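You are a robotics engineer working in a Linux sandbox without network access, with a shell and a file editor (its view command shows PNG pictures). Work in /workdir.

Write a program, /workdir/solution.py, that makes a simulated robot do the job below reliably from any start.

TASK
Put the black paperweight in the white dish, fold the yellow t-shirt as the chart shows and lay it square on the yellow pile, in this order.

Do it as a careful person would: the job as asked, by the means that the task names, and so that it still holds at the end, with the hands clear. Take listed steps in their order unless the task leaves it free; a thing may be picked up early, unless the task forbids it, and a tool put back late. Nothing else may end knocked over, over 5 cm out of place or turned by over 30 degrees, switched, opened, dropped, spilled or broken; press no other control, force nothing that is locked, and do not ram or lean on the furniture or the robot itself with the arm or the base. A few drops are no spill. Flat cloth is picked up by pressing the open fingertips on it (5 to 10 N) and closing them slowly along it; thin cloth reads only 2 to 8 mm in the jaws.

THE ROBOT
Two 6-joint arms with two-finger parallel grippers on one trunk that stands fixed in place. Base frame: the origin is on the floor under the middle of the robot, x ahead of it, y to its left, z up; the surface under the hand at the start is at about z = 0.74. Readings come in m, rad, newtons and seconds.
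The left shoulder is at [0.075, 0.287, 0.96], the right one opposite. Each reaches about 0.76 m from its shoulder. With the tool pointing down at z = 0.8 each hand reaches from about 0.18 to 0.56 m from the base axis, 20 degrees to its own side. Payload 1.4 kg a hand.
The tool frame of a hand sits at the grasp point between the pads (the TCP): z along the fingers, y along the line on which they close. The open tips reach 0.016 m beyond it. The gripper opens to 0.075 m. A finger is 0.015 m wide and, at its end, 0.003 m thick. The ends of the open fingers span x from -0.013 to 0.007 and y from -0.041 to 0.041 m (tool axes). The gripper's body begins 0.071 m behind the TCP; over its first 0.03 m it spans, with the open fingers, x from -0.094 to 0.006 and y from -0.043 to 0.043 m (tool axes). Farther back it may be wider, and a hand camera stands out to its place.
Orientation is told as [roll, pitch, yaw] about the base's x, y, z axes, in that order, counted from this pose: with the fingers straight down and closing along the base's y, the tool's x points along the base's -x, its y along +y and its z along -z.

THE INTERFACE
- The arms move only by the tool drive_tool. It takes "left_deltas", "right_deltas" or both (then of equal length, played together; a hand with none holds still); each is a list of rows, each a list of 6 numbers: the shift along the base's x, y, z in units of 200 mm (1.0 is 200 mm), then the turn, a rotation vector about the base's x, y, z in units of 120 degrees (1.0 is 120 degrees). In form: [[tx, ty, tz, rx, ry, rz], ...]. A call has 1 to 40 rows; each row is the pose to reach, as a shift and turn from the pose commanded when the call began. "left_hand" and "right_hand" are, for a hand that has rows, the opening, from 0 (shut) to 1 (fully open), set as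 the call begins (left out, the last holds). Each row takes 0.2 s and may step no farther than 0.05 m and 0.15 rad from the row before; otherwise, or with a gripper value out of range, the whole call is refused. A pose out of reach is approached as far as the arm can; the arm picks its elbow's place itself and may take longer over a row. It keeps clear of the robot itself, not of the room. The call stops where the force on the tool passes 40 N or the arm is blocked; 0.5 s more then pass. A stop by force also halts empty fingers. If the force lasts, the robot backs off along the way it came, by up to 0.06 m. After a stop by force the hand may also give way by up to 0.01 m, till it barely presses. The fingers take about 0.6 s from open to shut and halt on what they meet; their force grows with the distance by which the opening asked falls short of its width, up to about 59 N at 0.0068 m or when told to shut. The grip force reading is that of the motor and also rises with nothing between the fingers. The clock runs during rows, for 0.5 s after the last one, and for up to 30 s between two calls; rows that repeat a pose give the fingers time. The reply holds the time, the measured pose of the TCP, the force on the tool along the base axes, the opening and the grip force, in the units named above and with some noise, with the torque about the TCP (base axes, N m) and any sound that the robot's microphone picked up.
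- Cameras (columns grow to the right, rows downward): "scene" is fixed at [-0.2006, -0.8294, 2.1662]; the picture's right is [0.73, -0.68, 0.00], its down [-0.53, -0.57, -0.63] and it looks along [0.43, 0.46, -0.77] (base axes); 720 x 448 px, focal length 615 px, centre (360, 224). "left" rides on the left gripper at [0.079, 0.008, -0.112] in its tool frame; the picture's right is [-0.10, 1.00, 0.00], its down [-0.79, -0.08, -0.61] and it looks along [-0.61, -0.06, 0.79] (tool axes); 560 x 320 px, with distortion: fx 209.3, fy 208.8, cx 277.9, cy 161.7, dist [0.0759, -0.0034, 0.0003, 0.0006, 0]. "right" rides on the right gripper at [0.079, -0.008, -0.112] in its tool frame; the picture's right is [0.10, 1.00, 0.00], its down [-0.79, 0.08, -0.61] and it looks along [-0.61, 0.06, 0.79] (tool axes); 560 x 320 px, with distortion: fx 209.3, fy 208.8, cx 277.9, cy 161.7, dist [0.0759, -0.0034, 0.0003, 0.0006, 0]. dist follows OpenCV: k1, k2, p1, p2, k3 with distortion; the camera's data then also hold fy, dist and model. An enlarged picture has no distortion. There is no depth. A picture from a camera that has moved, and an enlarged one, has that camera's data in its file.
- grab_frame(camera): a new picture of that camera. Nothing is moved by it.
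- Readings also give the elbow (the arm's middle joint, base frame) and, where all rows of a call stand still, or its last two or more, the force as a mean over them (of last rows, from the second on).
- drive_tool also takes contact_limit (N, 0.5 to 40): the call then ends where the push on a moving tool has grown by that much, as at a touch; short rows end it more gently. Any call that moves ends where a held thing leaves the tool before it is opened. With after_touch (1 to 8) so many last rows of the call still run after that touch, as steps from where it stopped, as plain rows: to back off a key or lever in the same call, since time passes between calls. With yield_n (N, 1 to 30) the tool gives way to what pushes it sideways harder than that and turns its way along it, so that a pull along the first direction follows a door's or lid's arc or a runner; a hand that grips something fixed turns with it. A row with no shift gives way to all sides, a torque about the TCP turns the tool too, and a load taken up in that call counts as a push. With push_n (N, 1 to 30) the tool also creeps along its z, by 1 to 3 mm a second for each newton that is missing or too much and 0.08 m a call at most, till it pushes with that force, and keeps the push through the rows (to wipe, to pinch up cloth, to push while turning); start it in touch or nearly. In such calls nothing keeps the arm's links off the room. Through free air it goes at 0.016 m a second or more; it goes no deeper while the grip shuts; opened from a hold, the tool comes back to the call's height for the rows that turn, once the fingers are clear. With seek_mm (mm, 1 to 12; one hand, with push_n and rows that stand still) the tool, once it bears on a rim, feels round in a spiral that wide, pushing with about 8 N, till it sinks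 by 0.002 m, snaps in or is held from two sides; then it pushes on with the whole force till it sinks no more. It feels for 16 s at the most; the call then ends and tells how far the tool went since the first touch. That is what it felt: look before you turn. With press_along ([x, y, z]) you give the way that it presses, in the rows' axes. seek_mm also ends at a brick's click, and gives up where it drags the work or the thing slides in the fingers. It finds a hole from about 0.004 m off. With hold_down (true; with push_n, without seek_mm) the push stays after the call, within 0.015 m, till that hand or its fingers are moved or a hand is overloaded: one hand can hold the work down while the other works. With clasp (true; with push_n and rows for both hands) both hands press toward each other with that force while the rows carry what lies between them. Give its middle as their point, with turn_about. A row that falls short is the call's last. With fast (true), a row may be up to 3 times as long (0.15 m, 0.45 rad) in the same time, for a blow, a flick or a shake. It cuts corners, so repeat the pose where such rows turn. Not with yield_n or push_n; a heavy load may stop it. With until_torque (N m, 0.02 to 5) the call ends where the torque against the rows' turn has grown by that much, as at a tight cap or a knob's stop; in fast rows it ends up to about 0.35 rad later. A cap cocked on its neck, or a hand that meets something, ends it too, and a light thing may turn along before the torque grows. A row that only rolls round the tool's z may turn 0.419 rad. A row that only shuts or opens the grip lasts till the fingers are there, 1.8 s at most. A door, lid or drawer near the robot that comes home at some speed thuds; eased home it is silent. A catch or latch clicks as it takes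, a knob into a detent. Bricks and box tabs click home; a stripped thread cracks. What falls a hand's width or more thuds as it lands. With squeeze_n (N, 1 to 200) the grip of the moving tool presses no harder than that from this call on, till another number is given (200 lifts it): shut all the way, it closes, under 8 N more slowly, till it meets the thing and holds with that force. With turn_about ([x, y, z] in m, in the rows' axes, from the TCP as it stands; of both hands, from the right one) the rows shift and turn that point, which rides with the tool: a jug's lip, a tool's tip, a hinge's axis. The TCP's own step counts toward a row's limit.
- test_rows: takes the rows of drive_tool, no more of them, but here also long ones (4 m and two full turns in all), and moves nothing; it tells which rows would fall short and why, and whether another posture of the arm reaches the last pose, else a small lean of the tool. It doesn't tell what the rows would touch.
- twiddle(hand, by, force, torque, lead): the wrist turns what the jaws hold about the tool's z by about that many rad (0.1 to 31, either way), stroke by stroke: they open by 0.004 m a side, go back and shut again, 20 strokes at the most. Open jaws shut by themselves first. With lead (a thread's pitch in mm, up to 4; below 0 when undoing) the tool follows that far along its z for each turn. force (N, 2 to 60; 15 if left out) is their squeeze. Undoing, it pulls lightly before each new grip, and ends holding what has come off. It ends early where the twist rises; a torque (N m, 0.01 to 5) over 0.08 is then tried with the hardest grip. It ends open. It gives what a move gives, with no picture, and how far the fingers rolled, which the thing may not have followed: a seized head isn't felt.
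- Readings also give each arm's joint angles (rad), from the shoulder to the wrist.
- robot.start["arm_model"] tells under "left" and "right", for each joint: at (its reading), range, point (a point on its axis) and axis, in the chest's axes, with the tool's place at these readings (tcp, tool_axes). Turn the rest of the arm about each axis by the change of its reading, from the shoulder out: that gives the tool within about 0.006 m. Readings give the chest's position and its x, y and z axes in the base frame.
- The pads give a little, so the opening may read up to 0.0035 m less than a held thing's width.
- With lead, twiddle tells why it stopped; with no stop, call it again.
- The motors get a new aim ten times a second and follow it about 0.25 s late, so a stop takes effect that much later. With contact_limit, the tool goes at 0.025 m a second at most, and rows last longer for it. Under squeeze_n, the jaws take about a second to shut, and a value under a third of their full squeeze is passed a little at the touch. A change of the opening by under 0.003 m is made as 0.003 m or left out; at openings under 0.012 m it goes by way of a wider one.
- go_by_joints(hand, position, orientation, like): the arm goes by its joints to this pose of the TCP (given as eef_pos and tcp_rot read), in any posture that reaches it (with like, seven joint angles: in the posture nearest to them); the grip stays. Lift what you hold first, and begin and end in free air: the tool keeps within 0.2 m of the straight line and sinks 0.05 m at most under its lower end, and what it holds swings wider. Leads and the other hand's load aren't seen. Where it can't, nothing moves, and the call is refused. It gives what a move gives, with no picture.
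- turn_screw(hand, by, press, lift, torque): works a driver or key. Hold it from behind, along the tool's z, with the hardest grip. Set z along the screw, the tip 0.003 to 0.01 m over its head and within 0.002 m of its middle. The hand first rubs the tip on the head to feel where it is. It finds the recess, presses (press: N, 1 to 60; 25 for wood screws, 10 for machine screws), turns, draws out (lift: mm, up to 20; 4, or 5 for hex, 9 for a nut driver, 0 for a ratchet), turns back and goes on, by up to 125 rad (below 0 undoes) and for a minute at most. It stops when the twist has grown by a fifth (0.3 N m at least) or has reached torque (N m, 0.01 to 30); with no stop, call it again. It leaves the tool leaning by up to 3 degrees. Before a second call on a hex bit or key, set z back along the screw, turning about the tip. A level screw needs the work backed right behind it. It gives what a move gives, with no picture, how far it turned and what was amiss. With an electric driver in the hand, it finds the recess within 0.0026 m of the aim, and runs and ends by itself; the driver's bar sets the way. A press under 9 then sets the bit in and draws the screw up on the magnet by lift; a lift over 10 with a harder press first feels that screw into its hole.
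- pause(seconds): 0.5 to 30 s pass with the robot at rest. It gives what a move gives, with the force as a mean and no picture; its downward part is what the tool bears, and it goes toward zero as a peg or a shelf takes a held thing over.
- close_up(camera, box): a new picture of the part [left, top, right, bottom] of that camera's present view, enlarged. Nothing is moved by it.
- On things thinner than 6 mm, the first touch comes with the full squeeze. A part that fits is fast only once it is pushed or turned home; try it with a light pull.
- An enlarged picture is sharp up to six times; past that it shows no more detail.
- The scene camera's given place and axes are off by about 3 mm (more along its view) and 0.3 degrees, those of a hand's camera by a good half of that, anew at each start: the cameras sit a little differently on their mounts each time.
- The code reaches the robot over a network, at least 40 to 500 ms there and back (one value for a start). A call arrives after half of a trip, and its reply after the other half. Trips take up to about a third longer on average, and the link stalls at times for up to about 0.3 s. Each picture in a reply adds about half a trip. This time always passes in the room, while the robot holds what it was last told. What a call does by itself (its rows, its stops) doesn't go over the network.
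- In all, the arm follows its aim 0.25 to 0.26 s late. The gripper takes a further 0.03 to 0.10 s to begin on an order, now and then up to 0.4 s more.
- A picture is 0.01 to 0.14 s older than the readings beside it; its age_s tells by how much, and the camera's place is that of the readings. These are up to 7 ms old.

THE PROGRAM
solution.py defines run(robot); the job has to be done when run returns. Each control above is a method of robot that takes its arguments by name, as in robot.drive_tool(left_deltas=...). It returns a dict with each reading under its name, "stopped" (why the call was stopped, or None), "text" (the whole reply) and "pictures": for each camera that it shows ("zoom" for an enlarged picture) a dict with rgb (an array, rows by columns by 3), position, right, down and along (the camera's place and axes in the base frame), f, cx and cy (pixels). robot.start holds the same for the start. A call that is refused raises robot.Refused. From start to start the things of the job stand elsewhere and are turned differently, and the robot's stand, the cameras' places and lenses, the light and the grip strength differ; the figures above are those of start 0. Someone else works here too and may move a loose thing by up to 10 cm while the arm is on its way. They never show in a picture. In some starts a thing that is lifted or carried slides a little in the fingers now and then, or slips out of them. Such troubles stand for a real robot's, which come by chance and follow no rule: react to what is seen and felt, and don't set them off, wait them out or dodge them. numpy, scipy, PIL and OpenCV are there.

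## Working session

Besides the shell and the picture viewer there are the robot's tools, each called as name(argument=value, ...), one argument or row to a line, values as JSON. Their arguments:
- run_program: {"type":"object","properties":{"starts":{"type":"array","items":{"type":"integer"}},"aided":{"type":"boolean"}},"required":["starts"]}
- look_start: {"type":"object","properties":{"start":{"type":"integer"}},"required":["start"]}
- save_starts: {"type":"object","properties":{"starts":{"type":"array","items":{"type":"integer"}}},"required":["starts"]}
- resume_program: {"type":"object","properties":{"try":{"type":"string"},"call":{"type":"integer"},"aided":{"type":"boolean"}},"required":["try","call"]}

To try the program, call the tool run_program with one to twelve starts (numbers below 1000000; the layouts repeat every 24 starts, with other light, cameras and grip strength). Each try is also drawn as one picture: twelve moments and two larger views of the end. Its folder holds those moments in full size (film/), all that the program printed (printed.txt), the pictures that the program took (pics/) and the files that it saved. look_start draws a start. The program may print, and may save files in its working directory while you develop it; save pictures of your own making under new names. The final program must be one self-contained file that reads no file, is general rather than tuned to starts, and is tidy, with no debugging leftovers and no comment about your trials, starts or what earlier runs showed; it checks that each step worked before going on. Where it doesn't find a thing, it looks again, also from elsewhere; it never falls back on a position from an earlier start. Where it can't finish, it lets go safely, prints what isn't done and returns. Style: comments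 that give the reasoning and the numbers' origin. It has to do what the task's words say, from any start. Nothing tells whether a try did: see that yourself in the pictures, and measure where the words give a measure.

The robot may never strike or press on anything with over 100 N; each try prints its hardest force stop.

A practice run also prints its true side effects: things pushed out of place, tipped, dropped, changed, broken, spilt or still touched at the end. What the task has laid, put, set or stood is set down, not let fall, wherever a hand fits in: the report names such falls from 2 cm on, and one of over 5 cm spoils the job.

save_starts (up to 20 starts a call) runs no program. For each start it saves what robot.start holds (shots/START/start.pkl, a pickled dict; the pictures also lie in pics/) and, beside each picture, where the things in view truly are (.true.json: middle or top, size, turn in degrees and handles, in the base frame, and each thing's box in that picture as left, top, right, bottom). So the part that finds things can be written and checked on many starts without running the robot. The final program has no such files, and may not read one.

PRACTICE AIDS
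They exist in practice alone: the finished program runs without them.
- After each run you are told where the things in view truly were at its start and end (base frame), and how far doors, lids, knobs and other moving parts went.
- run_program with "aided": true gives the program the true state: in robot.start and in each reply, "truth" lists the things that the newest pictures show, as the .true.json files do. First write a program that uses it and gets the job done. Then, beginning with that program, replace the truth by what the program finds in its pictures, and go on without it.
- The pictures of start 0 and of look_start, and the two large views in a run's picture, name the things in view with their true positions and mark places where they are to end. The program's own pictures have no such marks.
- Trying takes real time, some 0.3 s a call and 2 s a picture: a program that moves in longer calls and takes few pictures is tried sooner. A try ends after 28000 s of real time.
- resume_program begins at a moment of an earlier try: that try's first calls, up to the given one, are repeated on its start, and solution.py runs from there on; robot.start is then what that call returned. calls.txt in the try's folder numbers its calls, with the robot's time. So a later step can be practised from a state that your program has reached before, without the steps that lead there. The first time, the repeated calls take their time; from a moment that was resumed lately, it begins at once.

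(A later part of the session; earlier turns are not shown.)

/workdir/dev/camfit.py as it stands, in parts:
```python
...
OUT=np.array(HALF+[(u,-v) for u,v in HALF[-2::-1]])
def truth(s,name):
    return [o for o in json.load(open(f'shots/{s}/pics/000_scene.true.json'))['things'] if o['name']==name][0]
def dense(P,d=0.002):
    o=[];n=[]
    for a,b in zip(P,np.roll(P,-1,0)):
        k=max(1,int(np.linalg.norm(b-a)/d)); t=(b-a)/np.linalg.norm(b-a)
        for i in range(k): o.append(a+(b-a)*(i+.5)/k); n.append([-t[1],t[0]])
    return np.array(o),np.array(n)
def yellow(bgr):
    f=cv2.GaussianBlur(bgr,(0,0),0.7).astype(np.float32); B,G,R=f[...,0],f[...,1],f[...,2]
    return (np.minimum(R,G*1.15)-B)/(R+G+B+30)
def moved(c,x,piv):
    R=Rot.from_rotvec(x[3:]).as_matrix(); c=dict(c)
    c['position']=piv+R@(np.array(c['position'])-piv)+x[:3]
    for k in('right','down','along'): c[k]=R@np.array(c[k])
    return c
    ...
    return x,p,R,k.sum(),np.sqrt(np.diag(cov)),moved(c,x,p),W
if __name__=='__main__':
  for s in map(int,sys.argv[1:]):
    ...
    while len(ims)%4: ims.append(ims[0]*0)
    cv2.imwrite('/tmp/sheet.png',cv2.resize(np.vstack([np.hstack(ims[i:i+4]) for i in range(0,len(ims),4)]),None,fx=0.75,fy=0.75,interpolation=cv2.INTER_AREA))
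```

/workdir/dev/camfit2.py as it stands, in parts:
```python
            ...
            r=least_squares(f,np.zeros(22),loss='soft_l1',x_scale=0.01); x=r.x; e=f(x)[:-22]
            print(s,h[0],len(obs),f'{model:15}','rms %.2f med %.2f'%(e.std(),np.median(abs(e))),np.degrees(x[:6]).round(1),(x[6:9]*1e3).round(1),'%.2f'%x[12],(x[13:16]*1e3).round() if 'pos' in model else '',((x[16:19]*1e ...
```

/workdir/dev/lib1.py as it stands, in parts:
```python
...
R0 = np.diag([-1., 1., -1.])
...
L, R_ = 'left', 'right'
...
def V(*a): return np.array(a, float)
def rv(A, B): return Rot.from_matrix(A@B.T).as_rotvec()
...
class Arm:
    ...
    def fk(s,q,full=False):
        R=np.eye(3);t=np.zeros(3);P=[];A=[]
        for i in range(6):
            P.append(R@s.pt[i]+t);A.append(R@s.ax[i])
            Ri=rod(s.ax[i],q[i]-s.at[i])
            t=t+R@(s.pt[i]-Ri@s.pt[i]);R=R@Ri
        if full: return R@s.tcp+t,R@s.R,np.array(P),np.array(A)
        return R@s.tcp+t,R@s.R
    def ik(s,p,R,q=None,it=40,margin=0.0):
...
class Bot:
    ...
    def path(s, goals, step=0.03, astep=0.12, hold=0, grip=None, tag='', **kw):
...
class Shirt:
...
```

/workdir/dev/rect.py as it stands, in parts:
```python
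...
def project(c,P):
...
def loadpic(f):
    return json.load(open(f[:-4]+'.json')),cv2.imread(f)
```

run_program(
  starts=[5,4,27,24,2,3],
  aided=true,
)

```text
start 5: the program ran to its end; ended at 90 s after 60 calls; force stops 0; side effects: none; picture: runs/010_start5/film.png
truly, at the start (base frame, m): black paperweight middle [0.389, -0.257, 0.794], turned -89.0 degrees; tee dish top [0.652, -0.187, 0.744], turned -100.0 degrees; yellow t-shirt middle [0.512, 0.146, 0.742], its own corners (two of the hem, then the upper outer ends) [[0.28, -0.02, 0.742], [0.281, 0.313, 0.742], [0.628, 0.398, 0.743], [0.626, -0.107, 0.743]], the middle of its top edge [0.715, 0.145, 0.742], 100% lying open; folded yellow t-shirt middle [0.407, -0.259, 0.771], turned -88.0 degrees; folded yellow t-shirt middle [0.405, -0.255, 0.75], turned -90.0 degrees
truly, at the end (base frame, m): black paperweight middle [0.389, -0.257, 0.794], turned -89.0 degrees; tee dish top [0.652, -0.187, 0.744], turned -100.0 degrees; yellow t-shirt middle [0.512, 0.146, 0.742], its own corners (two of the hem, then the upper outer ends) [[0.28, -0.02, 0.742], [0.281, 0.313, 0.742], [0.628, 0.398, 0.743], [0.626, -0.107, 0.743]], the middle of its top edge [0.715, 0.145, 0.742], 100% lying open; cup divider middle [0.359, 0.58, 0.778], turned -90.0 degrees; cup divider middle [0.399, 0.58, 0.778], turned -90.0 degrees; folded yellow t-shirt middle [0.407, -0.259, 0.771], turned -88.0 degrees; cup divider middle [0.439, 0.58, 0.778], turned -90.0 degrees; divider block middle [0.4, 0.58, 0.75], turned -90.0 degrees; folded yellow t-shirt middle [0.405, -0.255, 0.75], turned -90.0 degrees; split cup middle [0.4, 0.695, 0.764], turned -98.0 degrees; blank panel middle [0.56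, 0.64, 0.818], turned -90.0 degrees; panel rest middle [0.56, 0.64, 0.757], turned -90.0 degrees; tote lid middle [0.545, -0.725, 0.886], turned 180.0 degrees
   no tilt reaches right [0.5308 0.2457 0.88  ] 49.21676254936689
   no tilt reaches right [0.6004 0.1155 0.85  ] 37.557956836595125

start 4: the program ran to its end; ended at 105 s after 60 calls; force stops 0; side effects: none; picture: runs/010_start4/film.png
truly, at the start (base frame, m): black paperweight middle [0.335, -0.295, 0.794], turned -90.0 degrees; tee dish top [0.564, -0.333, 0.744], turned -71.0 degrees; yellow t-shirt middle [0.447, 0.089, 0.742], its own corners (two of the hem, then the upper outer ends) [[0.217, -0.08, 0.742], [0.214, 0.253, 0.742], [0.56, 0.342, 0.743], [0.564, -0.163, 0.743]], the middle of its top edge [0.65, 0.091, 0.742], 100% lying open; folded yellow t-shirt middle [0.353, -0.298, 0.771], turned -89.0 degrees; folded yellow t-shirt middle [0.352, -0.295, 0.75], turned -91.0 degrees; white dish middle [0.564, -0.333, 0.748], turned -71.0 degrees; folding chart middle [0.762, -0.267, 0.873], turned -91.0 degrees
truly, at the end (base frame, m): black paperweight middle [0.335, -0.295, 0.794], turned -90.0 degrees; tee dish top [0.564, -0.333, 0.744], turned -71.0 degrees; yellow t-shirt middle [0.447, 0.089, 0.742], its own corners (two of the hem, then the upper outer ends) [[0.217, -0.08, 0.742], [0.214, 0.253, 0.742], [0.56, 0.342, 0.743], [0.564, -0.163, 0.743]], the middle of its top edge [0.65, 0.091, 0.742], 100% lying open; cup divider middle [0.309, 0.53, 0.778], turned -90.0 degrees; cup divider middle [0.349, 0.53, 0.778], turned -90.0 degrees; cup divider middle [0.389, 0.53, 0.778], turned -90.0 degrees; folded yellow t-shirt middle [0.353, -0.298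, 0.771], turned -89.0 degrees; divider block middle [0.35, 0.53, 0.75], turned -90.0 degrees; folded yellow t-shirt middle [0.352, -0.295, 0.75], turned -91.0 degrees; blank panel middle [0.51, 0.59, 0.818], turned -90.0 degrees; split cup middle [0.35, 0.645, 0.764], turned -98.0 degrees; panel rest middle [0.51, 0.59, 0.757], turned -90.0 degrees; white dish middle [0.564, -0.333, 0.748], turned -71.0 degrees; tote lid middle [0.495, -0.775, 0.886], turned 180.0 degrees

start 27: the program ran to its end; ended at 92 s after 60 calls; force stops 0; side effects: none; picture: runs/010_start27/film.png
truly, at the start (base frame, m): black paperweight middle [0.343, -0.277, 0.794], turned -95.0 degrees; tee dish top [0.623, -0.18, 0.744], turned -86.0 degrees; yellow t-shirt middle [0.441, 0.171, 0.742], its own corners (two of the hem, then the upper outer ends) [[0.206, 0.01, 0.742], [0.214, 0.342, 0.742], [0.562, 0.42, 0.743], [0.55, -0.084, 0.743]], the middle of its top edge [0.644, 0.166, 0.742], 100% lying open; folded yellow t-shirt middle [0.36, -0.282, 0.771], turned -94.0 degrees; folded yellow t-shirt middle [0.359, -0.282, 0.75], turned -96.0 degrees; tote lid middle [0.495, -0.725, 0.886], turned 180.0 degrees; storage tote middle [0.495, -0.725, 0.737], turned 180.0 degrees
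truly, at the end (base frame, m): black paperweight middle [0.343, -0.277, 0.794], turned -95.0 degrees; tee dish top [0.623, -0.18, 0.744], turned -86.0 degrees; yellow t-shirt middle [0.441, 0.171, 0.742], its own corners (two of the hem, then the upper outer ends) [[0.206, 0.01, 0.742], [0.214, 0.342, 0.742], [0.562, 0.42, 0.743], [0.55, -0.084, 0.743]], the middle of its top edge [0.644, 0.166, 0.742], 100% lying open; folded yellow t-shirt middle [0.36, -0.282, 0.771], turned -94.0 degrees; cup divider middle [0.309, 0.58, 0.778], turned -90.0 degrees; folded yellow t-shirt middle [0.359, -0.282, 0.75], turned -96.0 degrees; cup divider middle [0.349, 0.58, 0.778], turned -90.0 degrees; cup divider middle [0.389, 0.58, 0.778], turned -90.0 degrees; divider block middle [0.35, 0.58, 0.75], turned -90.0 degrees; blank panel middle [0.51, 0.64, 0.818], turned -90.0 degrees; split cup middle [0.35, 0.695, 0.764], turned -98.0 degrees; tote lid middle [0.495, -0.725, 0.886], turned 180.0 degrees; panel rest middle [0.51, 0.64, 0.757], turned -90.0 degrees; storage tote middle [0.495, -0.725, 0.737], turned 180.0 degrees
   no tilt reaches right [0.4623 0.2699 0.88  ] 54.78108461886608

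start 24: the program ran to its end; ended at 98 s after 60 calls; force stops 0; side effects: none; picture: runs/010_start24/film.png
truly, at the start (base frame, m): black paperweight middle [0.394, -0.251, 0.794], turned -94.0 degrees; tee dish top [0.63, -0.291, 0.744], turned -110.0 degrees; yellow t-shirt middle [0.498, 0.137, 0.742], its own corners (two of the hem, then the upper outer ends) [[0.277, -0.042, 0.742], [0.257, 0.29, 0.742], [0.598, 0.396, 0.743], [0.627, -0.108, 0.743]], the middle of its top edge [0.701, 0.149, 0.742], 100% lying open; folded yellow t-shirt middle [0.411, -0.255, 0.771], turned -92.0 degrees; folded yellow t-shirt middle [0.41, -0.254, 0.75], turned -95.0 degrees; white dish middle [0.63, -0.291, 0.748], turned -110.0 degrees
truly, at the end (base frame, m): black paperweight middle [0.394, -0.251, 0.794], turned -94.0 degrees; tee dish top [0.63, -0.291, 0.744], turned -110.0 degrees; yellow t-shirt middle [0.498, 0.137, 0.742], its own corners (two of the hem, then the upper outer ends) [[0.277, -0.042, 0.742], [0.257, 0.29, 0.742], [0.598, 0.396, 0.743], [0.627, -0.108, 0.743]], the middle of its top edge [0.701, 0.149, 0.742], 100% lying open; cup divider middle [0.399, 0.58, 0.778], turned -90.0 degrees; folded yellow t-shirt middle [0.411, -0.255, 0.771], turned -92.0 degrees; cup divider middle [0.439, 0.58, 0.778], turned -90.0 degrees; divider block middle [0.4, 0.58, 0.75], turned -90.0 degrees; folded yellow t-shirt middle [0.41, -0.254, 0.75], turned -95.0 degrees; split cup middle [0.4, 0.695, 0.764], turned -98.0 degrees; blank panel middle [0.56, 0.64, 0.818], turned -90.0 degrees; panel rest middle [0.56, 0.64, 0.757], turned -90.0 degrees; tote lid middle [0.545, -0.725, 0.886], turned 180.0 degrees; white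 dish middle [0.63, -0.291, 0.748], turned -110.0 degrees
   no tilt reaches right [0.5105 0.2389 0.88  ] 50.100989937986164

start 2: the program ran to its end; ended at 95 s after 60 calls; force stops 0; side effects: none; picture: runs/010_start2/film.png
truly, at the start (base frame, m): black paperweight middle [0.296, -0.272, 0.794], turned -87.0 degrees; tee dish top [0.536, -0.19, 0.744], turned -103.0 degrees; yellow t-shirt middle [0.41, 0.156, 0.742], its own corners (two of the hem, then the upper outer ends) [[0.175, -0.005, 0.742], [0.183, 0.328, 0.742], [0.531, 0.405, 0.743], [0.519, -0.099, 0.743]], the middle of its top edge [0.613, 0.151, 0.742], 100% lying open; folded yellow t-shirt middle [0.314, -0.274, 0.771], turned -86.0 degrees; tote lid middle [0.445, -0.725, 0.886], turned 180.0 degrees; folded yellow t-shirt middle [0.315, -0.269, 0.75], turned -89.0 degrees; storage tote middle [0.445, -0.725, 0.737], turned 180.0 degrees; white dish middle [0.536, -0.19, 0.748], turned -103.0 degrees
truly, at the end (base frame, m): black paperweight middle [0.296, -0.272, 0.794], turned -87.0 degrees; tee dish top [0.536, -0.19, 0.744], turned -103.0 degrees; yellow t-shirt middle [0.41, 0.156, 0.742], its own corners (two of the hem, then the upper outer ends) [[0.175, -0.005, 0.742], [0.183, 0.328, 0.742], [0.531, 0.405, 0.743], [0.519, -0.099, 0.743]], the middle of its top edge [0.613, 0.151, 0.742], 100% lying open; folded yellow t-shirt middle [0.314, -0.274, 0.771], turned -86.0 degrees; cup divider middle [0.299, 0.58, 0.778], turned -90.0 degrees; cup divider middle [0.339, 0.58, 0.778], turned -90.0 degrees; cup divider middle [0.259, 0.58, 0.778], turned -90.0 degrees; folded yellow t-shirt middle [0.315, -0.269, 0.75], turned -89.0 degrees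; divider block middle [0.3, 0.58, 0.75], turned -90.0 degrees; blank panel middle [0.46, 0.64, 0.818], turned -90.0 degrees; tote lid middle [0.445, -0.725, 0.886], turned 180.0 degrees; panel rest middle [0.46, 0.64, 0.757], turned -90.0 degrees; white dish middle [0.536, -0.19, 0.748], turned -103.0 degrees; storage tote middle [0.445, -0.725, 0.737], turned 180.0 degrees

start 3: the program ran to its end; ended at 101 s after 60 calls; force stops 0; side effects: none; picture: runs/010_start3/film.png
truly, at the start (base frame, m): black paperweight middle [0.343, -0.277, 0.794], turned -95.0 degrees; tee dish top [0.623, -0.18, 0.744], turned -86.0 degrees; yellow t-shirt middle [0.441, 0.171, 0.742], its own corners (two of the hem, then the upper outer ends) [[0.206, 0.01, 0.742], [0.214, 0.342, 0.742], [0.562, 0.42, 0.743], [0.55, -0.084, 0.743]], the middle of its top edge [0.644, 0.166, 0.742], 100% lying open; folded yellow t-shirt middle [0.36, -0.282, 0.771], turned -94.0 degrees; folded yellow t-shirt middle [0.359, -0.282, 0.75], turned -96.0 degrees; white dish middle [0.623, -0.18, 0.748], turned -86.0 degrees; folding chart middle [0.8, -0.22, 0.873], turned -90.0 degrees
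truly, at the end (base frame, m): black paperweight middle [0.343, -0.277, 0.794], turned -95.0 degrees; tee dish top [0.623, -0.18, 0.744], turned -86.0 degrees; yellow t-shirt middle [0.441, 0.171, 0.742], its own corners (two of the hem, then the upper outer ends) [[0.206, 0.01, 0.742], [0.214, 0.342, 0.742], [0.562, 0.42, 0.743], [0.55, -0.084, 0.743]], the middle of its top edge [0.644, 0.166, 0.742], 100% lying open; folded yellow t-shirt middle [0.36, -0.282, 0.771], turned -94.0 degrees; cup divider middle [0.309, 0.58, 0.778], turned -90.0 degrees; folded yellow t-shirt middle [0.359, -0.282, 0.75], turned -96.0 degrees; cup divider middle [0.349, 0.58, 0.778], turned -90.0 degrees; cup divider middle [0.389, 0.58, 0.778], turned -90.0 degrees; divider block middle [0.35, 0.58, 0.75], turned -90.0 degrees; blank panel middle [0.51, 0.64, 0.818], turned -90.0 degrees; split cup middle [0.35, 0.695, 0.764], turned -98.0 degrees; tote lid middle [0.495, -0.725, 0.886], turned 180.0 degrees; panel rest middle [0.51, 0.64, 0.757], turned -90.0 degrees; storage tote middle [0.495, -0.725, 0.737], turned 180.0 degrees
   no tilt reaches right [0.4623 0.2699 0.88  ] 54.78108461886608
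```

```bash
cd /workdir; cat > dev/camfit3.py <<'E'
from camfit import *
def subpix(img):
    Y=yellow(img); m=(Y>0.17).astype(np.uint8)
    dark=cv2.dilate((img.max(2)<75).astype(np.uint8),np.ones((9,9)))
    cs,_=cv2.findContours(m,cv2.RETR_LIST,cv2.CHAIN_APPROX_NONE)
    pts=np.vstack([k[:,0] for k in cs if len(k)>60]); pts=pts[(dark[pts[:,1],pts[:,0]]==0)&(pts[:,0]>1)&(pts[:,1]>1)&(pts[:,0]<558)&(pts[:,1]<318)]
    gx=cv2.Sobel(Y,cv2.CV_32F,1,0)/8; gy=cv2.Sobel(Y,cv2.CV_32F,0,1)/8
    g=np.c_[gx[pts[:,1],pts[:,0]],gy[pts[:,1],pts[:,0]]]; n=(g*g).sum(1)+1e-6
    return pts+0.5-g*np.clip((Y[pts[:,1],pts[:,0]]-0.17)/n,0,1.2/np.sqrt(n))[:,None], -g/np.sqrt(n)[:,None]
def load(s,h,run='010'):
    d=json.load(open(f'runs/{run}_start{s}/cal.json')); A=Arm(d['model'][h],V(0,0,0.96)); obs=[]
    for e in d['data']:
        if e['h']!=h: continue
        c,img=loadpic(f'runs/{run}_start{s}/pics/{e["n"]:03d}_{h}.png')
        pts,nn=subpix(img)
        q=np.array(e['q'])[[0,1,3,4,5,6]]
        obs.append(dict(c=c,img=img,pts=pts[::3],nn=nn[::3],q=q,p=np.array(e['p']),R=Rot.from_euler('xyz',e['r']).as_matrix()@R0,e=e))
    return A,obs
if __name__=='__main__':
  for s in map(int,sys.argv[2:]):
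    S=Shirt(truth(s,'yellow t-shirt')); D,N=dense(OUT); W=np.array([S(u,v,0.003) for u,v in D]); W2=np.array([S(u,v,0.003) for u,v in D+0.001*np.c_[N[:,1],-N[:,0]]])
    for h in (L,R_):
        A,obs=load(s,h); x=np.zeros(22)
        for model in sys.argv[1].split(','):
            def pose(x,o):
                p0,R0_,P,Ax=A.fk(o['q'],True); dq=x[:6].copy()
                if 'sag' in model: dq[1:4]+=x[12:15]*np.cross(Ax,p0-P)[1:4,2]*0.1
                p1,R1=A.fk(o['q']+dq)
                if 'pos' in model: p1=p1+x[15:18]
                return o['p']+p1-p0,R1@R0_.T@o['R']
            def cam(x,o):
                p1,R1=pose(x,o)
                return moved(o['c'],np.r_[p1-o['p']+R1@x[6:9],rv(R1,o['R'])+R1@x[9:12]],o['p'])
            for thr in ((40,30,20,12,8,5,4) if not x.any() else (5,4)):
                for o in obs:
                    c2=cam(x,o); uv=project(c2,W); dd,i=cKDTree(uv).query(o['pts'])
                    t=project(c2,W2)-uv; t/=np.linalg.norm(t,axis=1)[:,None]+1e-9; n=np.c_[-t[:,1],t[:,0]][i]
                    k=(dd<thr)&(np.abs((n*o['nn']).sum(1))>0.8)
                    o['m']=(W[i[k]],o['pts'][k],n[k])
                def res(x,o): return ((project(cam(x,o),o['m'][0])-o['m'][1])*o['m'][2]).sum(1)
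                def f(x): return np.r_[np.concatenate([res(x,o) for o in obs])*4/thr,x[:6]/0.1*4,x[6:9]/0.002*4,x[9:12]/0.003*4,x[12:15]/1*4,x[15:18]/0.02*4]
                x=least_squares(f,x,loss='soft_l1',x_scale=0.01,max_nfev=6).x
            e=np.concatenate([res(x,o) for o in obs])
            print(s,h[0],f'{model:10}',len(e),'rms %.2f med %.2f'%(e.std(),np.median(abs(e))),np.degrees(x[:6]).round(1),(x[6:9]*1e3).round(1),np.degrees(x[9:12]).round(1),x[12:15].round(2),(x[15:18]*1e3).round())
        print('    per pic',np.array([res(x,o).std() for o in obs]).round(1))
        print('    tcp err',' '.join(str(((pose(x,o)[0]-o['p'])*1e3).round().astype(int)) for o in obs[::2]))
E
time python3 dev/camfit3.py joint,sag,sagpos 5 4 27 2>&1 | grep -v Warn
```

```text
Traceback (most recent call last):
  File "/workdir/dev/camfit3.py", line 23, in <module>
    A,obs=load(s,h); x=np.zeros(22)
          ~~~~^^^^^
  File "/workdir/dev/camfit3.py", line 14, in load
    c,img=loadpic(f'runs/{run}_start{s}/pics/{e["n"]:03d}_{h}.png')
          ~~~~~~~^^^^^^^^^^^^^^^^^^^^^^^^^^^^^^^^^^^^^^^^^^^^^^^^^^
  File "/workdir/dev/rect.py", line 27, in loadpic
    return json.load(open(f[:-4]+'.json')),cv2.imread(f)
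                     ~~~~^^^^^^^^^^^^^^^^
FileNotFoundError: [Errno 2] No such file or directory: 'runs/010_start5/pics/008_left.json'
real	0m0.416s
user	0m0.512s
sys	0m0.047s
```

```bash
cd /workdir; ls runs/010_start5/pics | grep png | tr '\n' ' '; head -12 runs/010_start5/calls.txt; python3 -c "
import json
print([(e['n'],e['h'][0],e['stop'],e['far']) for e in json.load(open('runs/010_start5/cal.json'))['data']])"
```

```text
000_left.png 000_right.png 000_scene.png 002_scene.png 004_left.png 006_left.png 009_left.png 011_left.png 014_left.png 016_left.png 019_left.png 021_left.png 024_left.png 026_left.png 029_left.png 031_left.png 033_left.png 036_left.png 040_right.png 042_right.png 045_right.png 047_right.png 050_right.png 052_right.png 055_right.png 057_right.png 060_right.png 062_right.png 065_right.png 067_right.png 069_right.png 072_right.png 1 2.2 s drive_tool
2 2.2 s grab_frame
3 4.4 s drive_tool
4 4.5 s grab_frame
5 6.9 s drive_tool
6 7.0 s grab_frame
7 11.2 s drive_tool
8 11.3 s grab_frame
9 14.9 s drive_tool
10 15.0 s grab_frame
11 17.8 s drive_tool
12 17.9 s grab_frame
[(4, 'l', None, False), (6, 'l', None, False), (8, 'l', None, False), (10, 'l', None, False), (12, 'l', None, False), (14, 'l', None, False), (16, 'l', None, False), (18, 'l', None, False), (20, 'l', None, False), (22, 'l', None, False), (24, 'l', None, False), (26, 'l', None, False), (28, 'l', None, False), (30, 'l', None, False), (33, 'r', None, False), (35, 'r', None, False), (37, 'r', None, False), (39, 'r', None, False), (41, 'r', None, False), (43, 'r', None, False), (45, 'r', None, False), (47, 'r', None, False), (49, 'r', None, False), (51, 'r', None, False), (53, 'r', None, False), (55, 'r', None, True), (57, 'r', None, False), (59, 'r', None, False)]
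```

```bash
cd /workdir; python3 - <<'E'
s=open('dev/camfit3.py').read()
s=s.replace("""    for e in d['data']:
        if e['h']!=h: continue
        c,img=loadpic(f'runs/{run}_start{s}/pics/{e["n"]:03d}_{h}.png')""","""    for e,f in zip([e for e in d['data'] if e['h']==h],sorted(glob.glob(f'runs/{run}_start{s}/pics/*_{h}.png'))[1:]):
        c,img=loadpic(f)""")
open('dev/camfit3.py','w').write(s)
E
time python3 dev/camfit3.py joint,sag,sagpos 5 4 27 2>&1 | grep -v Warn
```

```text
5 l joint      1822 rms 1.72 med 1.02 [-1.  -0.1 -0.5 -2.9 -3.6 -0.9] [ 10.2 -10.4  -4. ] [-1.5 -1.2  0. ] [0. 0. 0.] [0. 0. 0.]
5 l sag        1872 rms 1.49 med 0.81 [-0.8 -0.4  0.7 -1.6 -3.1 -0.9] [ 10.9 -10.   -3.9] [-0.9 -1.8 -0. ] [-0.6   2.32 -1.05] [0. 0. 0.]
5 l sagpos     2087 rms 1.15 med 0.66 [-1.5 -0.2 -0.1 -3.7 -3.4 -1.4] [ 3.3  0.1 -2. ] [ 0.  -0.8 -0. ] [-0.31  0.93 -1.22] [-20.  -5.   1.]
    per pic [0.8 0.7 0.6 1.1 1.3 1.4 1.5 1.5 0.6 0.9 1.3 1.3 1.2 0.8]
    tcp err [ 2 -9 -2] [  0 -16   1] [ 1 -2 -1] [-1  4  5] [  0 -12   0] [ -2 -18   2] [ 0 -3  7]
5 r joint      2204 rms 1.34 med 0.77 [ 0.2  1.1 -1.5  0.4  0.6 -0.7] [-2.3 -0.2 -4.3] [ 0.1 -0.1  0. ] [0. 0. 0.] [0. 0. 0.]
5 r sag        2217 rms 1.30 med 0.77 [ 0.1  0.4 -0.7 -0.6  0.6 -0.7] [-2.2  0.2 -0.4] [0.  0.1 0. ] [ 0.24 -0.75 -0.13] [0. 0. 0.]
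5 r sagpos     2222 rms 1.22 med 0.77 [ 0.2 -2.7  2.2 -0.8  0.6 -0.8] [-3.7  0.3 -4. ] [0. 0. 0.] [-0.22 -0.03 -0.23] [  3.   2. -12.]
    per pic [1.  0.5 0.9 1.3 1.2 1.  1.1 1.  0.5 1.4 0.8 1.5 1.8 0.9]
    tcp err [ 1 -1 -5] [ 1  0 -5] [ 1  1 -4] [ 1  1 -3] [ 2  0 -4] [ 2 -2 -4] [ 1  0 -5]
4 l joint      1924 rms 1.54 med 0.84 [-0.2  1.  -1.2  1.7  0.7 -0.6] [ 0.2  2.4 -1.9] [-0.2 -0.7 -0. ] [0. 0. 0.] [0. 0. 0.]
4 l sag        1993 rms 1.51 med 0.91 [-0.2 -0.8 -0.   1.7  0.7 -0.6] [-0.9  3.6  2.4] [-0. -0. -0.] [-0.16 -0.04 -1.57] [0. 0. 0.]
4 l sagpos     2213 rms 1.14 med 0.59 [ 0.  -1.7  1.   1.8  0.5 -0.4] [ 2.9 -1.2 -2.3] [-0.6 -0.2  0. ] [-0.37  0.04 -0.73] [13. -1. -3.]
    per pic [0.7 0.7 1.  1.1 1.5 1.1 1.1 0.6 0.8 1.  1.  1.3 1.3 0.5]
    tcp err [4 5 1] [6 8 0] [3 3 0] [ 2  0 -1] [ 5  7 -1] [8 8 0] [ 4  4 -2]
4 r joint      1987 rms 1.38 med 0.85 [-0.7  0.6 -2.3  0.1 -3.5  1.8] [ 8.5 -3.8  5.9] [-0.1 -1.  -0. ] [0. 0. 0.] [0. 0. 0.]
4 r sag        2041 rms 1.25 med 0.76 [-0.9 -4.8  1.7  0.8 -3.3  1.9] [ 6.1 -0.5 19.8] [ 0.1 -0.5 -0. ] [-1.25  2.14 -2.66] [0. 0. 0.]
4 r sagpos     2108 rms 1.09 med 0.68 [-0.6 -1.1 -0.3 -1.3 -3.   2.4] [ 2.1 -0.8  9.4] [ 0.1 -0.2  0. ] [-0.57  0.85 -1.23] [-8. -8.  4.]
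    per pic [0.7 0.6 0.7 1.4 1.1 1.4 1.3 1.1 0.6 1.1 1.1 1.4 1.  0.7]
    tcp err [-6  6  6] [-8  3  7] [-3  2  5] [0 2 6] [-5  6  6] [-9  4  7] [-4  1  9]
27 l joint      2015 rms 1.61 med 0.92 [-0.2  1.4 -1.4  1.7  0.6 -1.5] [-0.6  0.4 -4.2] [-0.3 -0.3 -0. ] [0. 0. 0.] [0. 0. 0.]
27 l sag        2061 rms 1.53 med 0.85 [-0.1  0.  -0.9  2.5  0.8 -1.6] [-1.5  1.4  0.4] [-0.1  0.  -0. ] [-0.14  0.18 -1.6 ] [0. 0. 0.]
27 l sagpos     2274 rms 1.01 med 0.56 [ 0.5 -0.5  0.6  1.9  1.2 -0.9] [ 4.  -0.2  0.4] [0.1 0.1 0.2] [-0.15  0.17 -1.6 ] [13. -1.  3.]
    per pic [0.4 0.9 0.7 0.9 1.2 1.  1.3 1.  0.9 1.1 1.2 1.  0.9 0.5]
    tcp err [6 2 4] [7 5 4] [5 0 4] [ 3 -3  2] [5 4 5] [7 7 3] [3 1 2]
27 r joint      2083 rms 1.44 med 0.87 [ 0.1  1.6 -3.   0.4  0.1 -0.9] [1.  1.2 0.2] [ 0.6 -0.1 -0. ] [0. 0. 0.] [0. 0. 0.]
27 r sag        2177 rms 1.42 med 0.81 [ 0.1  0.8 -2.  -1.4  0.4 -0.9] [0.1 1.4 5.4] [ 0.4  0.2 -0. ] [ 0.49 -1.53  0.24] [0. 0. 0.]
27 r sagpos     2245 rms 1.32 med 0.85 [-0.2  1.3  0.1 -4.2  0.9 -1. ] [0.7 0.1 6. ] [ 0.1  0.6 -0. ] [ 0.93 -2.29  0.02] [-6.  4.  9.]
    per pic [0.8 0.9 0.8 1.6 1.4 1.6 2.  0.8 0.8 0.9 1.2 0.8 1.2 0.8]
    tcp err [2 7 2] [1 6 4] [2 5 6] [2 3 7] [2 8 2] [-1  1  7] [-2  0  8]
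real	0m24.107s
user	0m43.424s
sys	0m0.084s
```

```bash
cd /workdir; cat > dev/camfit4.py <<'E'
from camfit3 import *
import matplotlib; matplotlib.use('Agg'); import matplotlib.pyplot as plt
def backproj(c,uv,z):
    K=np.array([[c['f'],0,c['cx']],[0,c.get('fy',c['f']),c['cy']],[0,0,1]])
    xy=cv2.undistortPoints(np.asarray(uv,np.float64).reshape(-1,1,2),K,np.array(c.get('dist') or [0.]*5))[:,0]
    d=xy[:,:1]*np.array(c['right'])+xy[:,1:]*np.array(c['down'])+np.array(c['along'])
    p=np.array(c['position']); return p+d*((z-p[2])/d[:,2:])
allp=[]
for s in map(int,sys.argv[2:]):
    S=Shirt(truth(s,'yellow t-shirt')); D,N=dense(OUT); W=np.array([S(u,v,0.003) for u,v in D]); W2=np.array([S(u,v,0.003) for u,v in D+0.001*np.c_[N[:,1],-N[:,0]]])
    for h in (L,R_):
        A,obs=load(s,h); x=np.zeros(24)
        for model in sys.argv[1].split(','):
            def pose(x,o):
                p0,R0_,P,Ax=A.fk(o['q'],True); dq=x[:6].copy()
                if 'sag' in model: dq[1:4]+=x[12:15]*np.cross(Ax,p0-P)[1:4,2]*0.1
                p1,R1=A.fk(o['q']+dq)
                if 'rot' in model: Rb=Rot.from_rotvec(np.r_[x[18:20],0]).as_matrix(); p1=Rb@(p1-P[0])+P[0]; R1=Rb@R1
                if 'pos' in model: p1=p1+x[15:18]
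                return o['p']+p1-p0,R1@R0_.T@o['R']
            def cam(x,o):
                p1,R1=pose(x,o)
                c=moved(o['c'],np.r_[p1-o['p']+R1@x[6:9],rv(R1,o['R'])+R1@x[9:12]],o['p'])
                if 'f' in model: c['f']=c['f']*(1+x[21]); c['fy']=c['fy']*(1+x[21])
                return c
            for thr in ((40,30,20,12,8,5,4) if not x.any() else (5,4)):
                for o in obs:
                    c2=cam(x,o); uv=project(c2,W); dd,i=cKDTree(uv).query(o['pts'])
                    t=project(c2,W2)-uv; t/=np.linalg.norm(t,axis=1)[:,None]+1e-9; n=np.c_[-t[:,1],t[:,0]][i]
                    dot=(n*o['nn']).sum(1); k=(dd<thr)&(np.abs(dot)>0.8); n=n*np.sign(dot)[:,None]
                    o['m']=(W[i[k]],o['pts'][k],n[k])
                def res(x,o): return ((project(cam(x,o),o['m'][0])-o['m'][1])*o['m'][2]).sum(1)+x[20]*100
                def f(x): return np.r_[np.concatenate([res(x,o) for o in obs])*4/thr,x[:6]/0.1*4,x[6:9]/0.002*4,x[9:12]/0.003*4,x[12:15]/1*4,x[15:18]/0.03*4,x[18:20]/0.05*4,x[20:]/0.02*4]
                x=least_squares(f,x,loss='soft_l1',x_scale=0.01,max_nfev=6).x
            e=np.concatenate([res(x,o) for o in obs])
            print(s,h[0],f'{model:10}',len(e),'rms %.2f med %.2f'%(e.std(),np.median(abs(e))),np.degrees(x[:6]).round(1),(x[6:9]*1e3).round(1),x[12:15].round(1),(x[15:18]*1e3).round(),np.degrees(x[18:20]).round(1),(x[20:22]*100).round(1))
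        for o in obs:
            c=cam(x,o); P=backproj(c,o['m'][1],0.743); k=np.linalg.norm(P-c['position'],axis=1)<0.27
            allp.append(np.c_[(P-S.o)@S.u,(P-S.o)@S.v][k])
P=np.vstack(allp); np.save('/tmp/outl.npy',P)
fig,a=plt.subplots(2,1,figsize=(14,14))
for ax,sg in zip(a,(1,-1)):
    Q=P[P[:,1]*sg>0]; ax.plot(Q[:,0],Q[:,1]*sg,'.',ms=1); ax.plot(OUT[:,0],OUT[:,1],'r-',lw=0.6); ax.set_aspect('equal'); ax.set_ylim(0,0.27); ax.set_xticks(np.arange(0,0.47,0.02)); ax.set_yticks(np.arange(0,0.27,0.02)); ax.grid(lw=0.3)
plt.tight_layout(); plt.savefig('/tmp/sheet.png',dpi=100)
E
time python3 dev/camfit4.py pos,posrot,posrotsag,posrotsagf 5 4 27 2>&1 | grep -v Warn
```

```text
Traceback (most recent call last):
  File "/workdir/dev/camfit4.py", line 2, in <module>
    import matplotlib; matplotlib.use('Agg'); import matplotlib.pyplot as plt
    ^^^^^^^^^^^^^^^^^
ModuleNotFoundError: No module named 'matplotlib'
real	0m0.401s
user	0m0.556s
sys	0m0.030s
```

```bash
cd /workdir; python3 - <<'E'
s=open('dev/camfit4.py').read()
s=s.replace("import matplotlib; matplotlib.use('Agg'); import matplotlib.pyplot as plt\n","")
s=s[:s.index('fig,a=')]+'''
K=3000; im=np.full((int(0.28*K),int(0.48*K),3),255,np.uint8)
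px=lambda u,v:(int((u+0.01)*K),int((0.275-v)*K))
for g in np.arange(0,0.47,0.02): cv2.line(im,px(g,0),px(g,0.275),(220,220,220)); cv2.line(im,px(0,g),px(0.47,g),(220,220,220)); cv2.putText(im,'%d'%round(g*100),px(g,0),0,0.4,(0,0,0)); cv2.putText(im,'%d'%round(g*100),px(-0.008,g),0,0.4,(0,0,0))
for u,v in P: cv2.circle(im,px(u,abs(v)),0,(255,0,0) if v>0 else (0,150,0),-1)
cv2.polylines(im,[np.array([px(*p) for p in HALF])],False,(0,0,255),1)
cv2.imwrite('/tmp/sheet.png',im)
'''
open('dev/camfit4.py','w').write(s)
E
time python3 dev/camfit4.py pos,posrot,posrotsag,posrotsagf 5 4 27 2>&1 | grep -v Warn
```

```text
5 l pos        2212 rms 1.21 med 0.68 [-1.5  1.1 -1.  -5.  -3.6 -1.3] [ 3.1  0.5 -5. ] [ 0. -0.  0.] [-22.  -3.   3.] [0. 0.] [-0.1  0. ]
5 l posrot     2244 rms 1.22 med 0.76 [-1.4  2.3 -1.  -5.4 -3.5 -1.4] [ 1.5  0.4 -4.6] [ 0.  0. -0.] [-24.  -2.   4.] [-0.5 -0.8] [-0.3  0. ]
5 l posrotsag  2246 rms 1.17 med 0.66 [-1.5  3.5 -1.4 -5.7 -3.4 -1.4] [ 1.2  0.9 -0.3] [ 0.2 -0.3 -0.6] [-26.  -3.  11.] [-0.6 -1.2] [-0.3  0. ]
5 l posrotsagf 2248 rms 1.16 med 0.68 [-1.4  2.7 -1.  -5.5 -3.4 -1.4] [ 2.9  1.1 -2.6] [ 0.  -0.1 -0.7] [-25.  -3.   9.] [-0.6 -1.2] [-0.4  1.4]
5 r pos        2211 rms 1.27 med 0.75 [ 0.2 -0.4  0.3  0.1  0.6 -0.8] [-3.   0.2 -7.1] [0. 0. 0.] [ 3.  2. -9.] [0. 0.] [-0.1  0. ]
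5 r posrot     2228 rms 1.15 med 0.68 [ 0.1  0.8 -1.1  0.4  0.3 -0.7] [-2.2 -0.5 -4.4] [ 0. -0. -0.] [-2.  2. -6.] [-0.2 -0.8] [0.2 0. ]
5 r posrotsag  2234 rms 1.08 med 0.66 [ 0.1 -1.1  0.5 -0.1  0.4 -0.7] [-2.9 -0.2 -1.4] [-0.3  0.1 -0.2] [-2.  2. -9.] [-0.  -0.9] [0.1 0. ]
5 r posrotsagf 2237 rms 1.09 med 0.66 [ 0.1 -1.2  0.6 -0.1  0.4 -0.7] [-2.6 -0.3 -1.6] [-0.3  0.1 -0.3] [-2.  2. -9.] [-0.  -0.9] [0.1 0.2]
4 l pos        2214 rms 1.24 med 0.64 [ 0.1  0.4 -0.   1.9  0.6 -0.3] [ 4.4 -1.3 -5.9] [ 0. -0. -0.] [13. -1. -3.] [0. 0.] [-0.3  0. ]
4 l posrot     2184 rms 1.06 med 0.61 [ 0.   2.1 -0.3  1.4  0.8 -0.4] [ 1.7 -2.4 -5.2] [-0.  0. -0.] [11.  0. -3.] [-0.7 -1.1] [-0.8  0. ]
4 l posrotsag  2184 rms 0.94 med 0.54 [-0.  -0.1  0.8  1.2  0.6 -0.5] [ 0.6 -2.5 -2.4] [-0.3 -0.1 -0.4] [12. -0. -2.] [-0.6 -0.9] [-1.  0.]
4 l posrotsagf 2185 rms 0.94 med 0.53 [-0.  -0.3  0.9  1.2  0.6 -0.5] [ 1.2 -2.4 -3.4] [-0.4 -0.1 -0.3] [12. -0. -3.] [-0.6 -0.9] [-1.1  0.5]
4 r pos        2164 rms 1.24 med 0.75 [-0.5  2.2 -2.1 -2.2 -3.2  2.4] [ 1.3 -0.7  1.3] [-0.  0. -0.] [ -9. -10.   8.] [0. 0.] [-0.4  0. ]
4 r posrot     2179 rms 1.07 med 0.64 [-0.4  4.2 -2.7 -2.6 -3.3  2.5] [ 0.1 -0.8  1.7] [ 0. -0.  0.] [-13. -12.   9.] [ 0.7 -1.4] [-0.4  0. ]
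4 r posrotsag  2185 rms 1.02 med 0.60 [-0.5  1.8 -1.4 -2.4 -3.2  2.4] [-0.5 -0.5  4.3] [-0.4  0.2 -0.3] [-12. -11.   4.] [ 0.7 -1.3] [-0.3  0. ]
4 r posrotsagf 2187 rms 1.02 med 0.60 [-0.5  1.9 -1.4 -2.5 -3.2  2.4] [-0.6 -0.5  4.4] [-0.3  0.2 -0.2] [-12. -11.   4.] [ 0.7 -1.3] [-0.3 -0.1]
27 l pos        2274 rms 1.05 med 0.59 [ 0.6  0.2 -0.   1.6  1.1 -1. ] [ 5.  -0.2 -6.7] [-0. -0. -0.] [12.  1. -4.] [0. 0.] [0.5 0. ]
27 l posrot     2270 rms 1.01 med 0.59 [ 0.6  1.  -0.2  1.4  1.2 -1. ] [ 3.6 -0.4 -6.4] [-0.  0.  0.] [10.  2. -4.] [-0.3 -0.6] [0.3 0. ]
27 l posrotsag  2269 rms 0.89 med 0.52 [ 0.5  1.5 -0.3  1.1  1.1 -1.1] [ 2.9 -0.1 -0.4] [ 0.1 -0.4 -0.9] [8. 1. 4.] [-0.2 -0.8] [0.3 0. ]
27 l posrotsagf 2267 rms 0.88 med 0.52 [ 0.5  1.5 -0.3  1.1  1.1 -1.1] [ 2.9 -0.1 -0.4] [ 0.2 -0.4 -0.9] [8. 1. 4.] [-0.2 -0.8] [0.3 0. ]
27 r pos        2161 rms 1.44 med 0.71 [-0.2  0.1 -0.2 -1.3  0.7 -1.1] [-0.7 -0.5 -5.1] [ 0. -0. -0.] [-6.  4. -6.] [0. 0.] [-0.  0.]
27 r posrot     2140 rms 1.32 med 0.65 [-0.1  0.7 -1.5 -0.7  0.6 -0.9] [ 0.6 -0.3 -1.7] [-0. -0.  0.] [-8.  3. -4.] [-0.2 -0.3] [0.2 0. ]
27 r posrotsag  2157 rms 1.23 med 0.65 [-0.2  1.2 -1.1 -2.2  0.7 -0.9] [ 1.2 -0.2  2.9] [ 0.5 -1.2 -0. ] [-7.  4.  3.] [-0.2 -0.2] [-0.1  0. ]
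27 r posrotsagf 2252 rms 1.34 med 0.81 [-0.2  1.9 -0.5 -3.7  0.8 -1. ] [ 1.7 -0.2  3.9] [ 1.  -2.2  0.1] [-6.  5.  8.] [-0.  -0.1] [-0.5  0.3]
real	0m38.630s
user	1m8.008s
sys	0m0.088s
```

View /tmp/sheet.png

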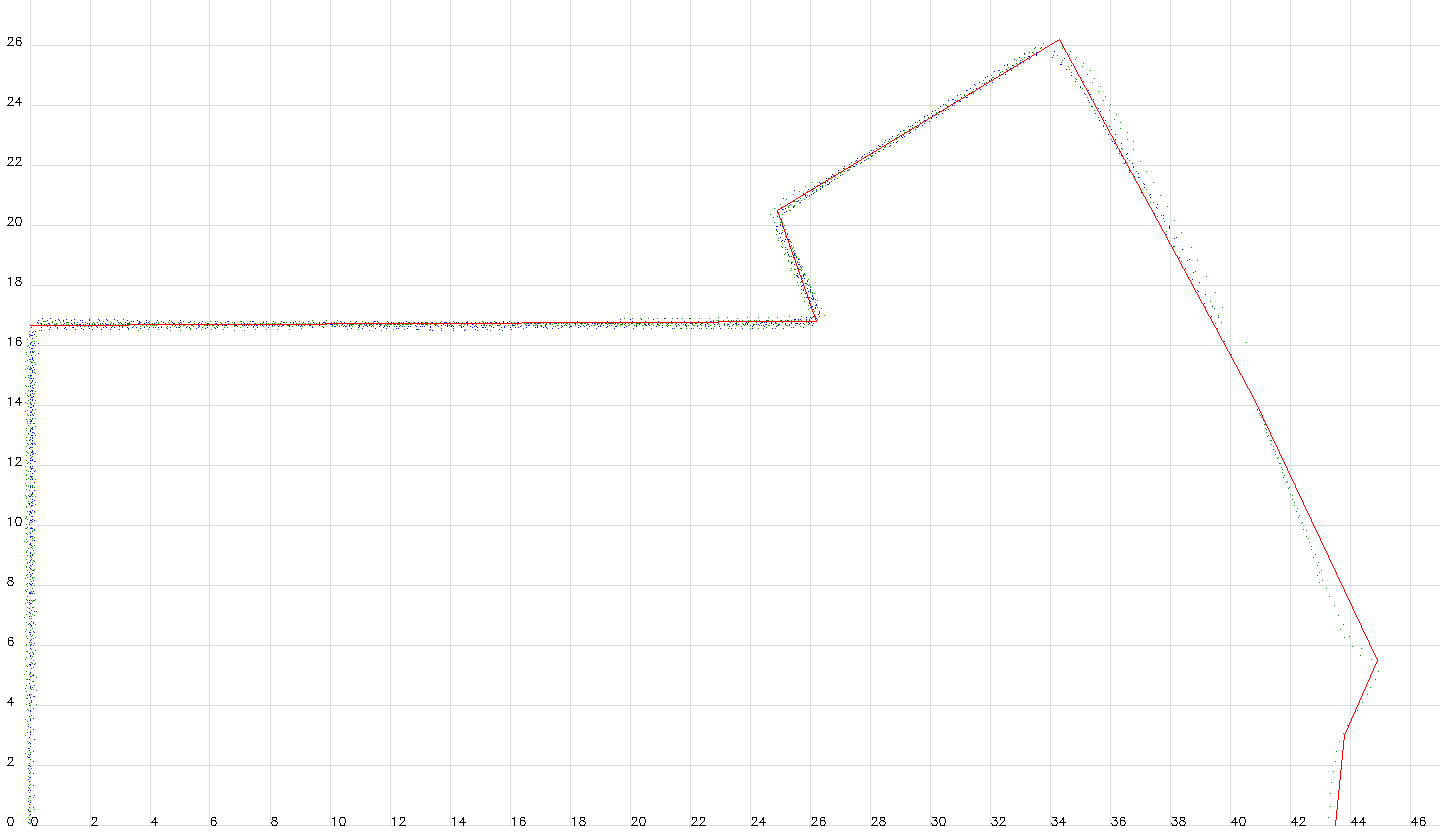

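```bash
cd /workdir; cat > dev/fitcal2.py <<'E'
import json,glob,numpy as np,sys
sys.path.insert(0,'dev')
from lib1 import *
K=[0,1,3,4,5,6]
# stiffness
X=[];Y=[]
for s in (5,6,24,27):
    d=json.load(open(f'runs/009_start{s}/cal.json')); A=Arm(d['model'][R_],V(0,0,0.96))
    E=[e for e in d['data'] if e['h']==R_ and e['tag']=='press']
    for k in (0,12):
        T=[];Q=[]
        for e in E[k+3:k+6]:
            q=np.array(e['q'])[K]; qc,err=A.ik(np.array(e['cp']),np.array(e['cR']),q)
            p,R,P,Ax=A.fk(q,True); tip=p+R@V(0,0,0.016)
            T.append(np.cross(Ax,tip-P)@-np.array(e['F'])); Q.append(qc-q)
        print(s,k,'tau',(T[2]-T[0]).round(2),'dq',((Q[2]-Q[0])*1e3).round(),'kp',((T[2]-T[0])/(Q[2]-Q[0])).round(), 'fkerr',((p-np.array(e['p']))*1e3).round(1))
# friction with path simulation
for s in (5,4,27,24,2,3):
    d=json.load(open(f'runs/010_start{s}/cal.json'))
    for h in (L,R_):
        A=Arm(d['model'][h],V(0,0,0.96)); E=[e for e in d['data'] if e['h']==h]; rows=[]
        for a,e in zip(E,E[1:]):
            if e['far'] or a['far']: continue
            q=np.array(e['q'])[K]; qc,_=A.ik(np.array(e['cp']),np.array(e['cR']),q)
            w=rv(np.array(a['cR']),np.array(e['cR']))
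            qb,_=A.ik(np.array(e['cp'])+0.25*(np.array(a['cp'])-e['cp']),Rot.from_rotvec(w*0.25).as_matrix()@np.array(e['cR']),qc)
            p,R,P,Ax=A.fk(q,True)
            rows.append(np.r_[q-qc,qc-qb,np.linalg.norm((p-P[0])[:2])])
        r=np.array(rows); out=[]
        for j in range(6):
            m=np.abs(r[:,6+j])>0.025
            X=np.c_[np.ones(m.sum()),np.sign(r[m,6+j])]
            c=np.linalg.lstsq(X,r[m,j],rcond=None)[0]
            out.append('%5.1f %5.1f ±%.1f'%(c[0]*1e3,c[1]*1e3,np.std(r[m,j]-X@c)*1e3))
        print(s,h[0],' | '.join(out))
        if s in(5,) : print(np.c_[r[:,1:4]*1e3,r[:,7:10]*1e3,r[:,12]*100].round().astype(int).T)
E
python3 dev/fitcal2.py
```

```text
5 0 tau [ 0.    3.38  0.65 -1.23 -0.14 -0.04] dq [  0.  45.  10. -58.  -0.  -0.] kp [  53709.      74.      62.      21. 2789444.   53390.] fkerr [ 0.1  0.4 -0. ]
5 12 tau [ 0.23  3.88  0.35 -0.77  0.04 -0.05] dq [  4.  51.   2. -55.  10.   0.] kp [    57.     76.    219.     14.      4. -40057.] fkerr [-0.5 -0.1 -0.7]
6 0 tau [-0.14  3.9   1.32 -1.   -0.15 -0.04] dq [ -0.  48.  16. -75.  -0.   2.] kp [2869579.      81.      85.      13. 1150080.     -20.] fkerr [0.1 0.2 0.2]
6 12 tau [ 0.16  4.71  0.08 -1.05  0.12 -0.1 ] dq [  0.  59.   2. -65.   2.   0.] kp [174976.     80.     46.     16.     60. -47980.] fkerr [-0.4  0.1 -0.3]
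24 0 tau [ 0.06  3.55  1.18 -0.86 -0.19 -0.01] dq [ -1.  46.  11. -64.  -0.  -0.] kp [    -62.      76.     103.      13. 3172079.    9797.] fkerr [-0.4  0.  -0.4]
24 12 tau [ 0.08  4.22  0.42 -0.76  0.08 -0.06] dq [  0.  56.   2. -57.   0.   0.] kp [140784.     76.    263.     13. 115598. -41907.] fkerr [-0.3  0.4 -0.4]
27 0 tau [-0.28  4.53  1.53 -1.16 -0.13 -0.07] dq [ -0.  50.  18. -79.  -0.   2.] kp [1900442.      90.      87.      15. 1117691.     -34.] fkerr [0.3 0.3 0.2]
27 12 tau [ 0.24  4.98  0.58 -0.79  0.17 -0.11] dq [  5.  62.   2. -66.  12.   0.] kp [    48.     81.    316.     12.     14. -44894.] fkerr [-0.4  0.1 -0.4]
5 l  -1.0  -2.1 ±3.3 |  -2.8 -20.3 ±7.7 |   6.6  -0.5 ±16.7 |   2.6 -12.7 ±5.5 |   1.0 -12.2 ±1.9 |  -0.3 -13.1 ±2.7
[[   9   21  -16  -16  -10  -23    6   18  -20   31  -36  -27   12]
 [  -8   -5   -2   -4    2   -1   39   -9    5  -19   19   14   25]
 [  17    3  -13   -7  -18    0   -5   13   -6   14   -8   16  -14]
 [  -4  -42  160   27   -3  104 -113  -51  208  -68  120   45 -125]
 [   8   62 -281   15    1 -156  219  128 -386   44 -212  -54  151]
 [ -45  -20   82    1   49   46   -8 -167  226  -20    4   -2  116]
 [  35   35   48   47   48   53   26   27   39   39   53   55   30]]
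5 r   3.5  -2.0 ±3.7 |  -6.8 -17.2 ±8.6 |  -5.3 -24.7 ±14.3 |   2.9 -17.7 ±8.2 |  -0.1 -11.7 ±2.0 |   0.6  -7.6 ±2.4
[[ -38  -25  -14  -37  -19    5   12  -24  -14  -21   10]
 [  44   16    1   37    6  -30  -10   22    7   25   41]
 [ -19  -15   -9  -23   -1   27   -3  -13   14  -23  -27]
 [ 112  198   84   99   56   -6   13   24  115   52  -38]
 [-180 -384 -157 -139 -117   64   13  -22 -180 -146  -19]
 [  55  345   80  116  139  -90  119   34 -127  121  242]
 [  55   55   56   56   56   58   41   41   62   63   46]]
4 l  -1.3  -2.8 ±3.0 |   0.2 -19.6 ±3.5 |   0.7 -11.9 ±5.0 |  -0.3  -7.5 ±3.5 |  -0.9 -10.4 ±1.8 |   2.1 -10.3 ±2.3
4 r   0.6  -1.1 ±2.7 |   2.1 -23.6 ±7.2 |   1.5 -10.9 ±13.5 |  -0.6  -9.4 ±8.4 |   0.4 -11.2 ±2.3 |  -1.0 -11.9 ±1.1
27 l  -1.6  -4.0 ±3.3 |  -3.8 -19.2 ±5.6 |   3.7 -13.4 ±6.7 |  -0.1  -8.2 ±5.2 |  -0.1 -11.5 ±1.1 |  -0.6  -9.2 ±1.8
27 r   2.2  -1.7 ±5.1 |  15.8 -50.3 ±15.1 |  19.6 -19.6 ±31.4 | -30.6   7.5 ±11.3 |   4.0 -10.5 ±3.1 |   3.6  -7.5 ±5.4
24 l  -0.4  -0.9 ±2.9 |  -2.0 -24.1 ±5.8 |   3.8 -17.4 ±10.7 |   0.4  -7.9 ±3.4 |   0.7 -10.8 ±2.5 |   1.4  -9.5 ±1.7
24 r   2.5  -0.5 ±4.3 |  12.9 -32.4 ±17.8 |  -2.6 -22.2 ±25.3 |   1.5 -18.3 ±14.0 |  -0.8 -12.8 ±2.0 |  -1.1 -11.1 ±1.5
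2 l  -2.8  -2.8 ±4.5 |  -2.5 -18.1 ±4.0 |   1.9 -12.7 ±4.6 |   3.2  -8.3 ±3.7 |   0.6 -13.4 ±3.2 |  -0.9  -9.1 ±2.4
2 r  -0.3   0.7 ±4.7 |   4.0 -23.7 ±6.6 |  -0.4 -12.9 ±7.8 |  -2.5 -12.4 ±6.2 |  -1.0 -12.7 ±2.3 |  -0.7 -12.0 ±2.8
3 l  -0.5  -3.2 ±2.2 |  -1.2 -18.0 ±5.3 |   0.7 -11.5 ±8.2 |  -0.8  -7.8 ±4.7 |   0.6 -13.0 ±1.6 |   1.6 -10.2 ±2.4
3 r   2.5  -0.9 ±3.5 |   9.1 -32.7 ±12.2 |  14.4  -4.4 ±14.7 |  -3.1 -10.2 ±10.0 |  -2.2 -11.4 ±3.0 |  -2.0  -9.6 ±2.1
```

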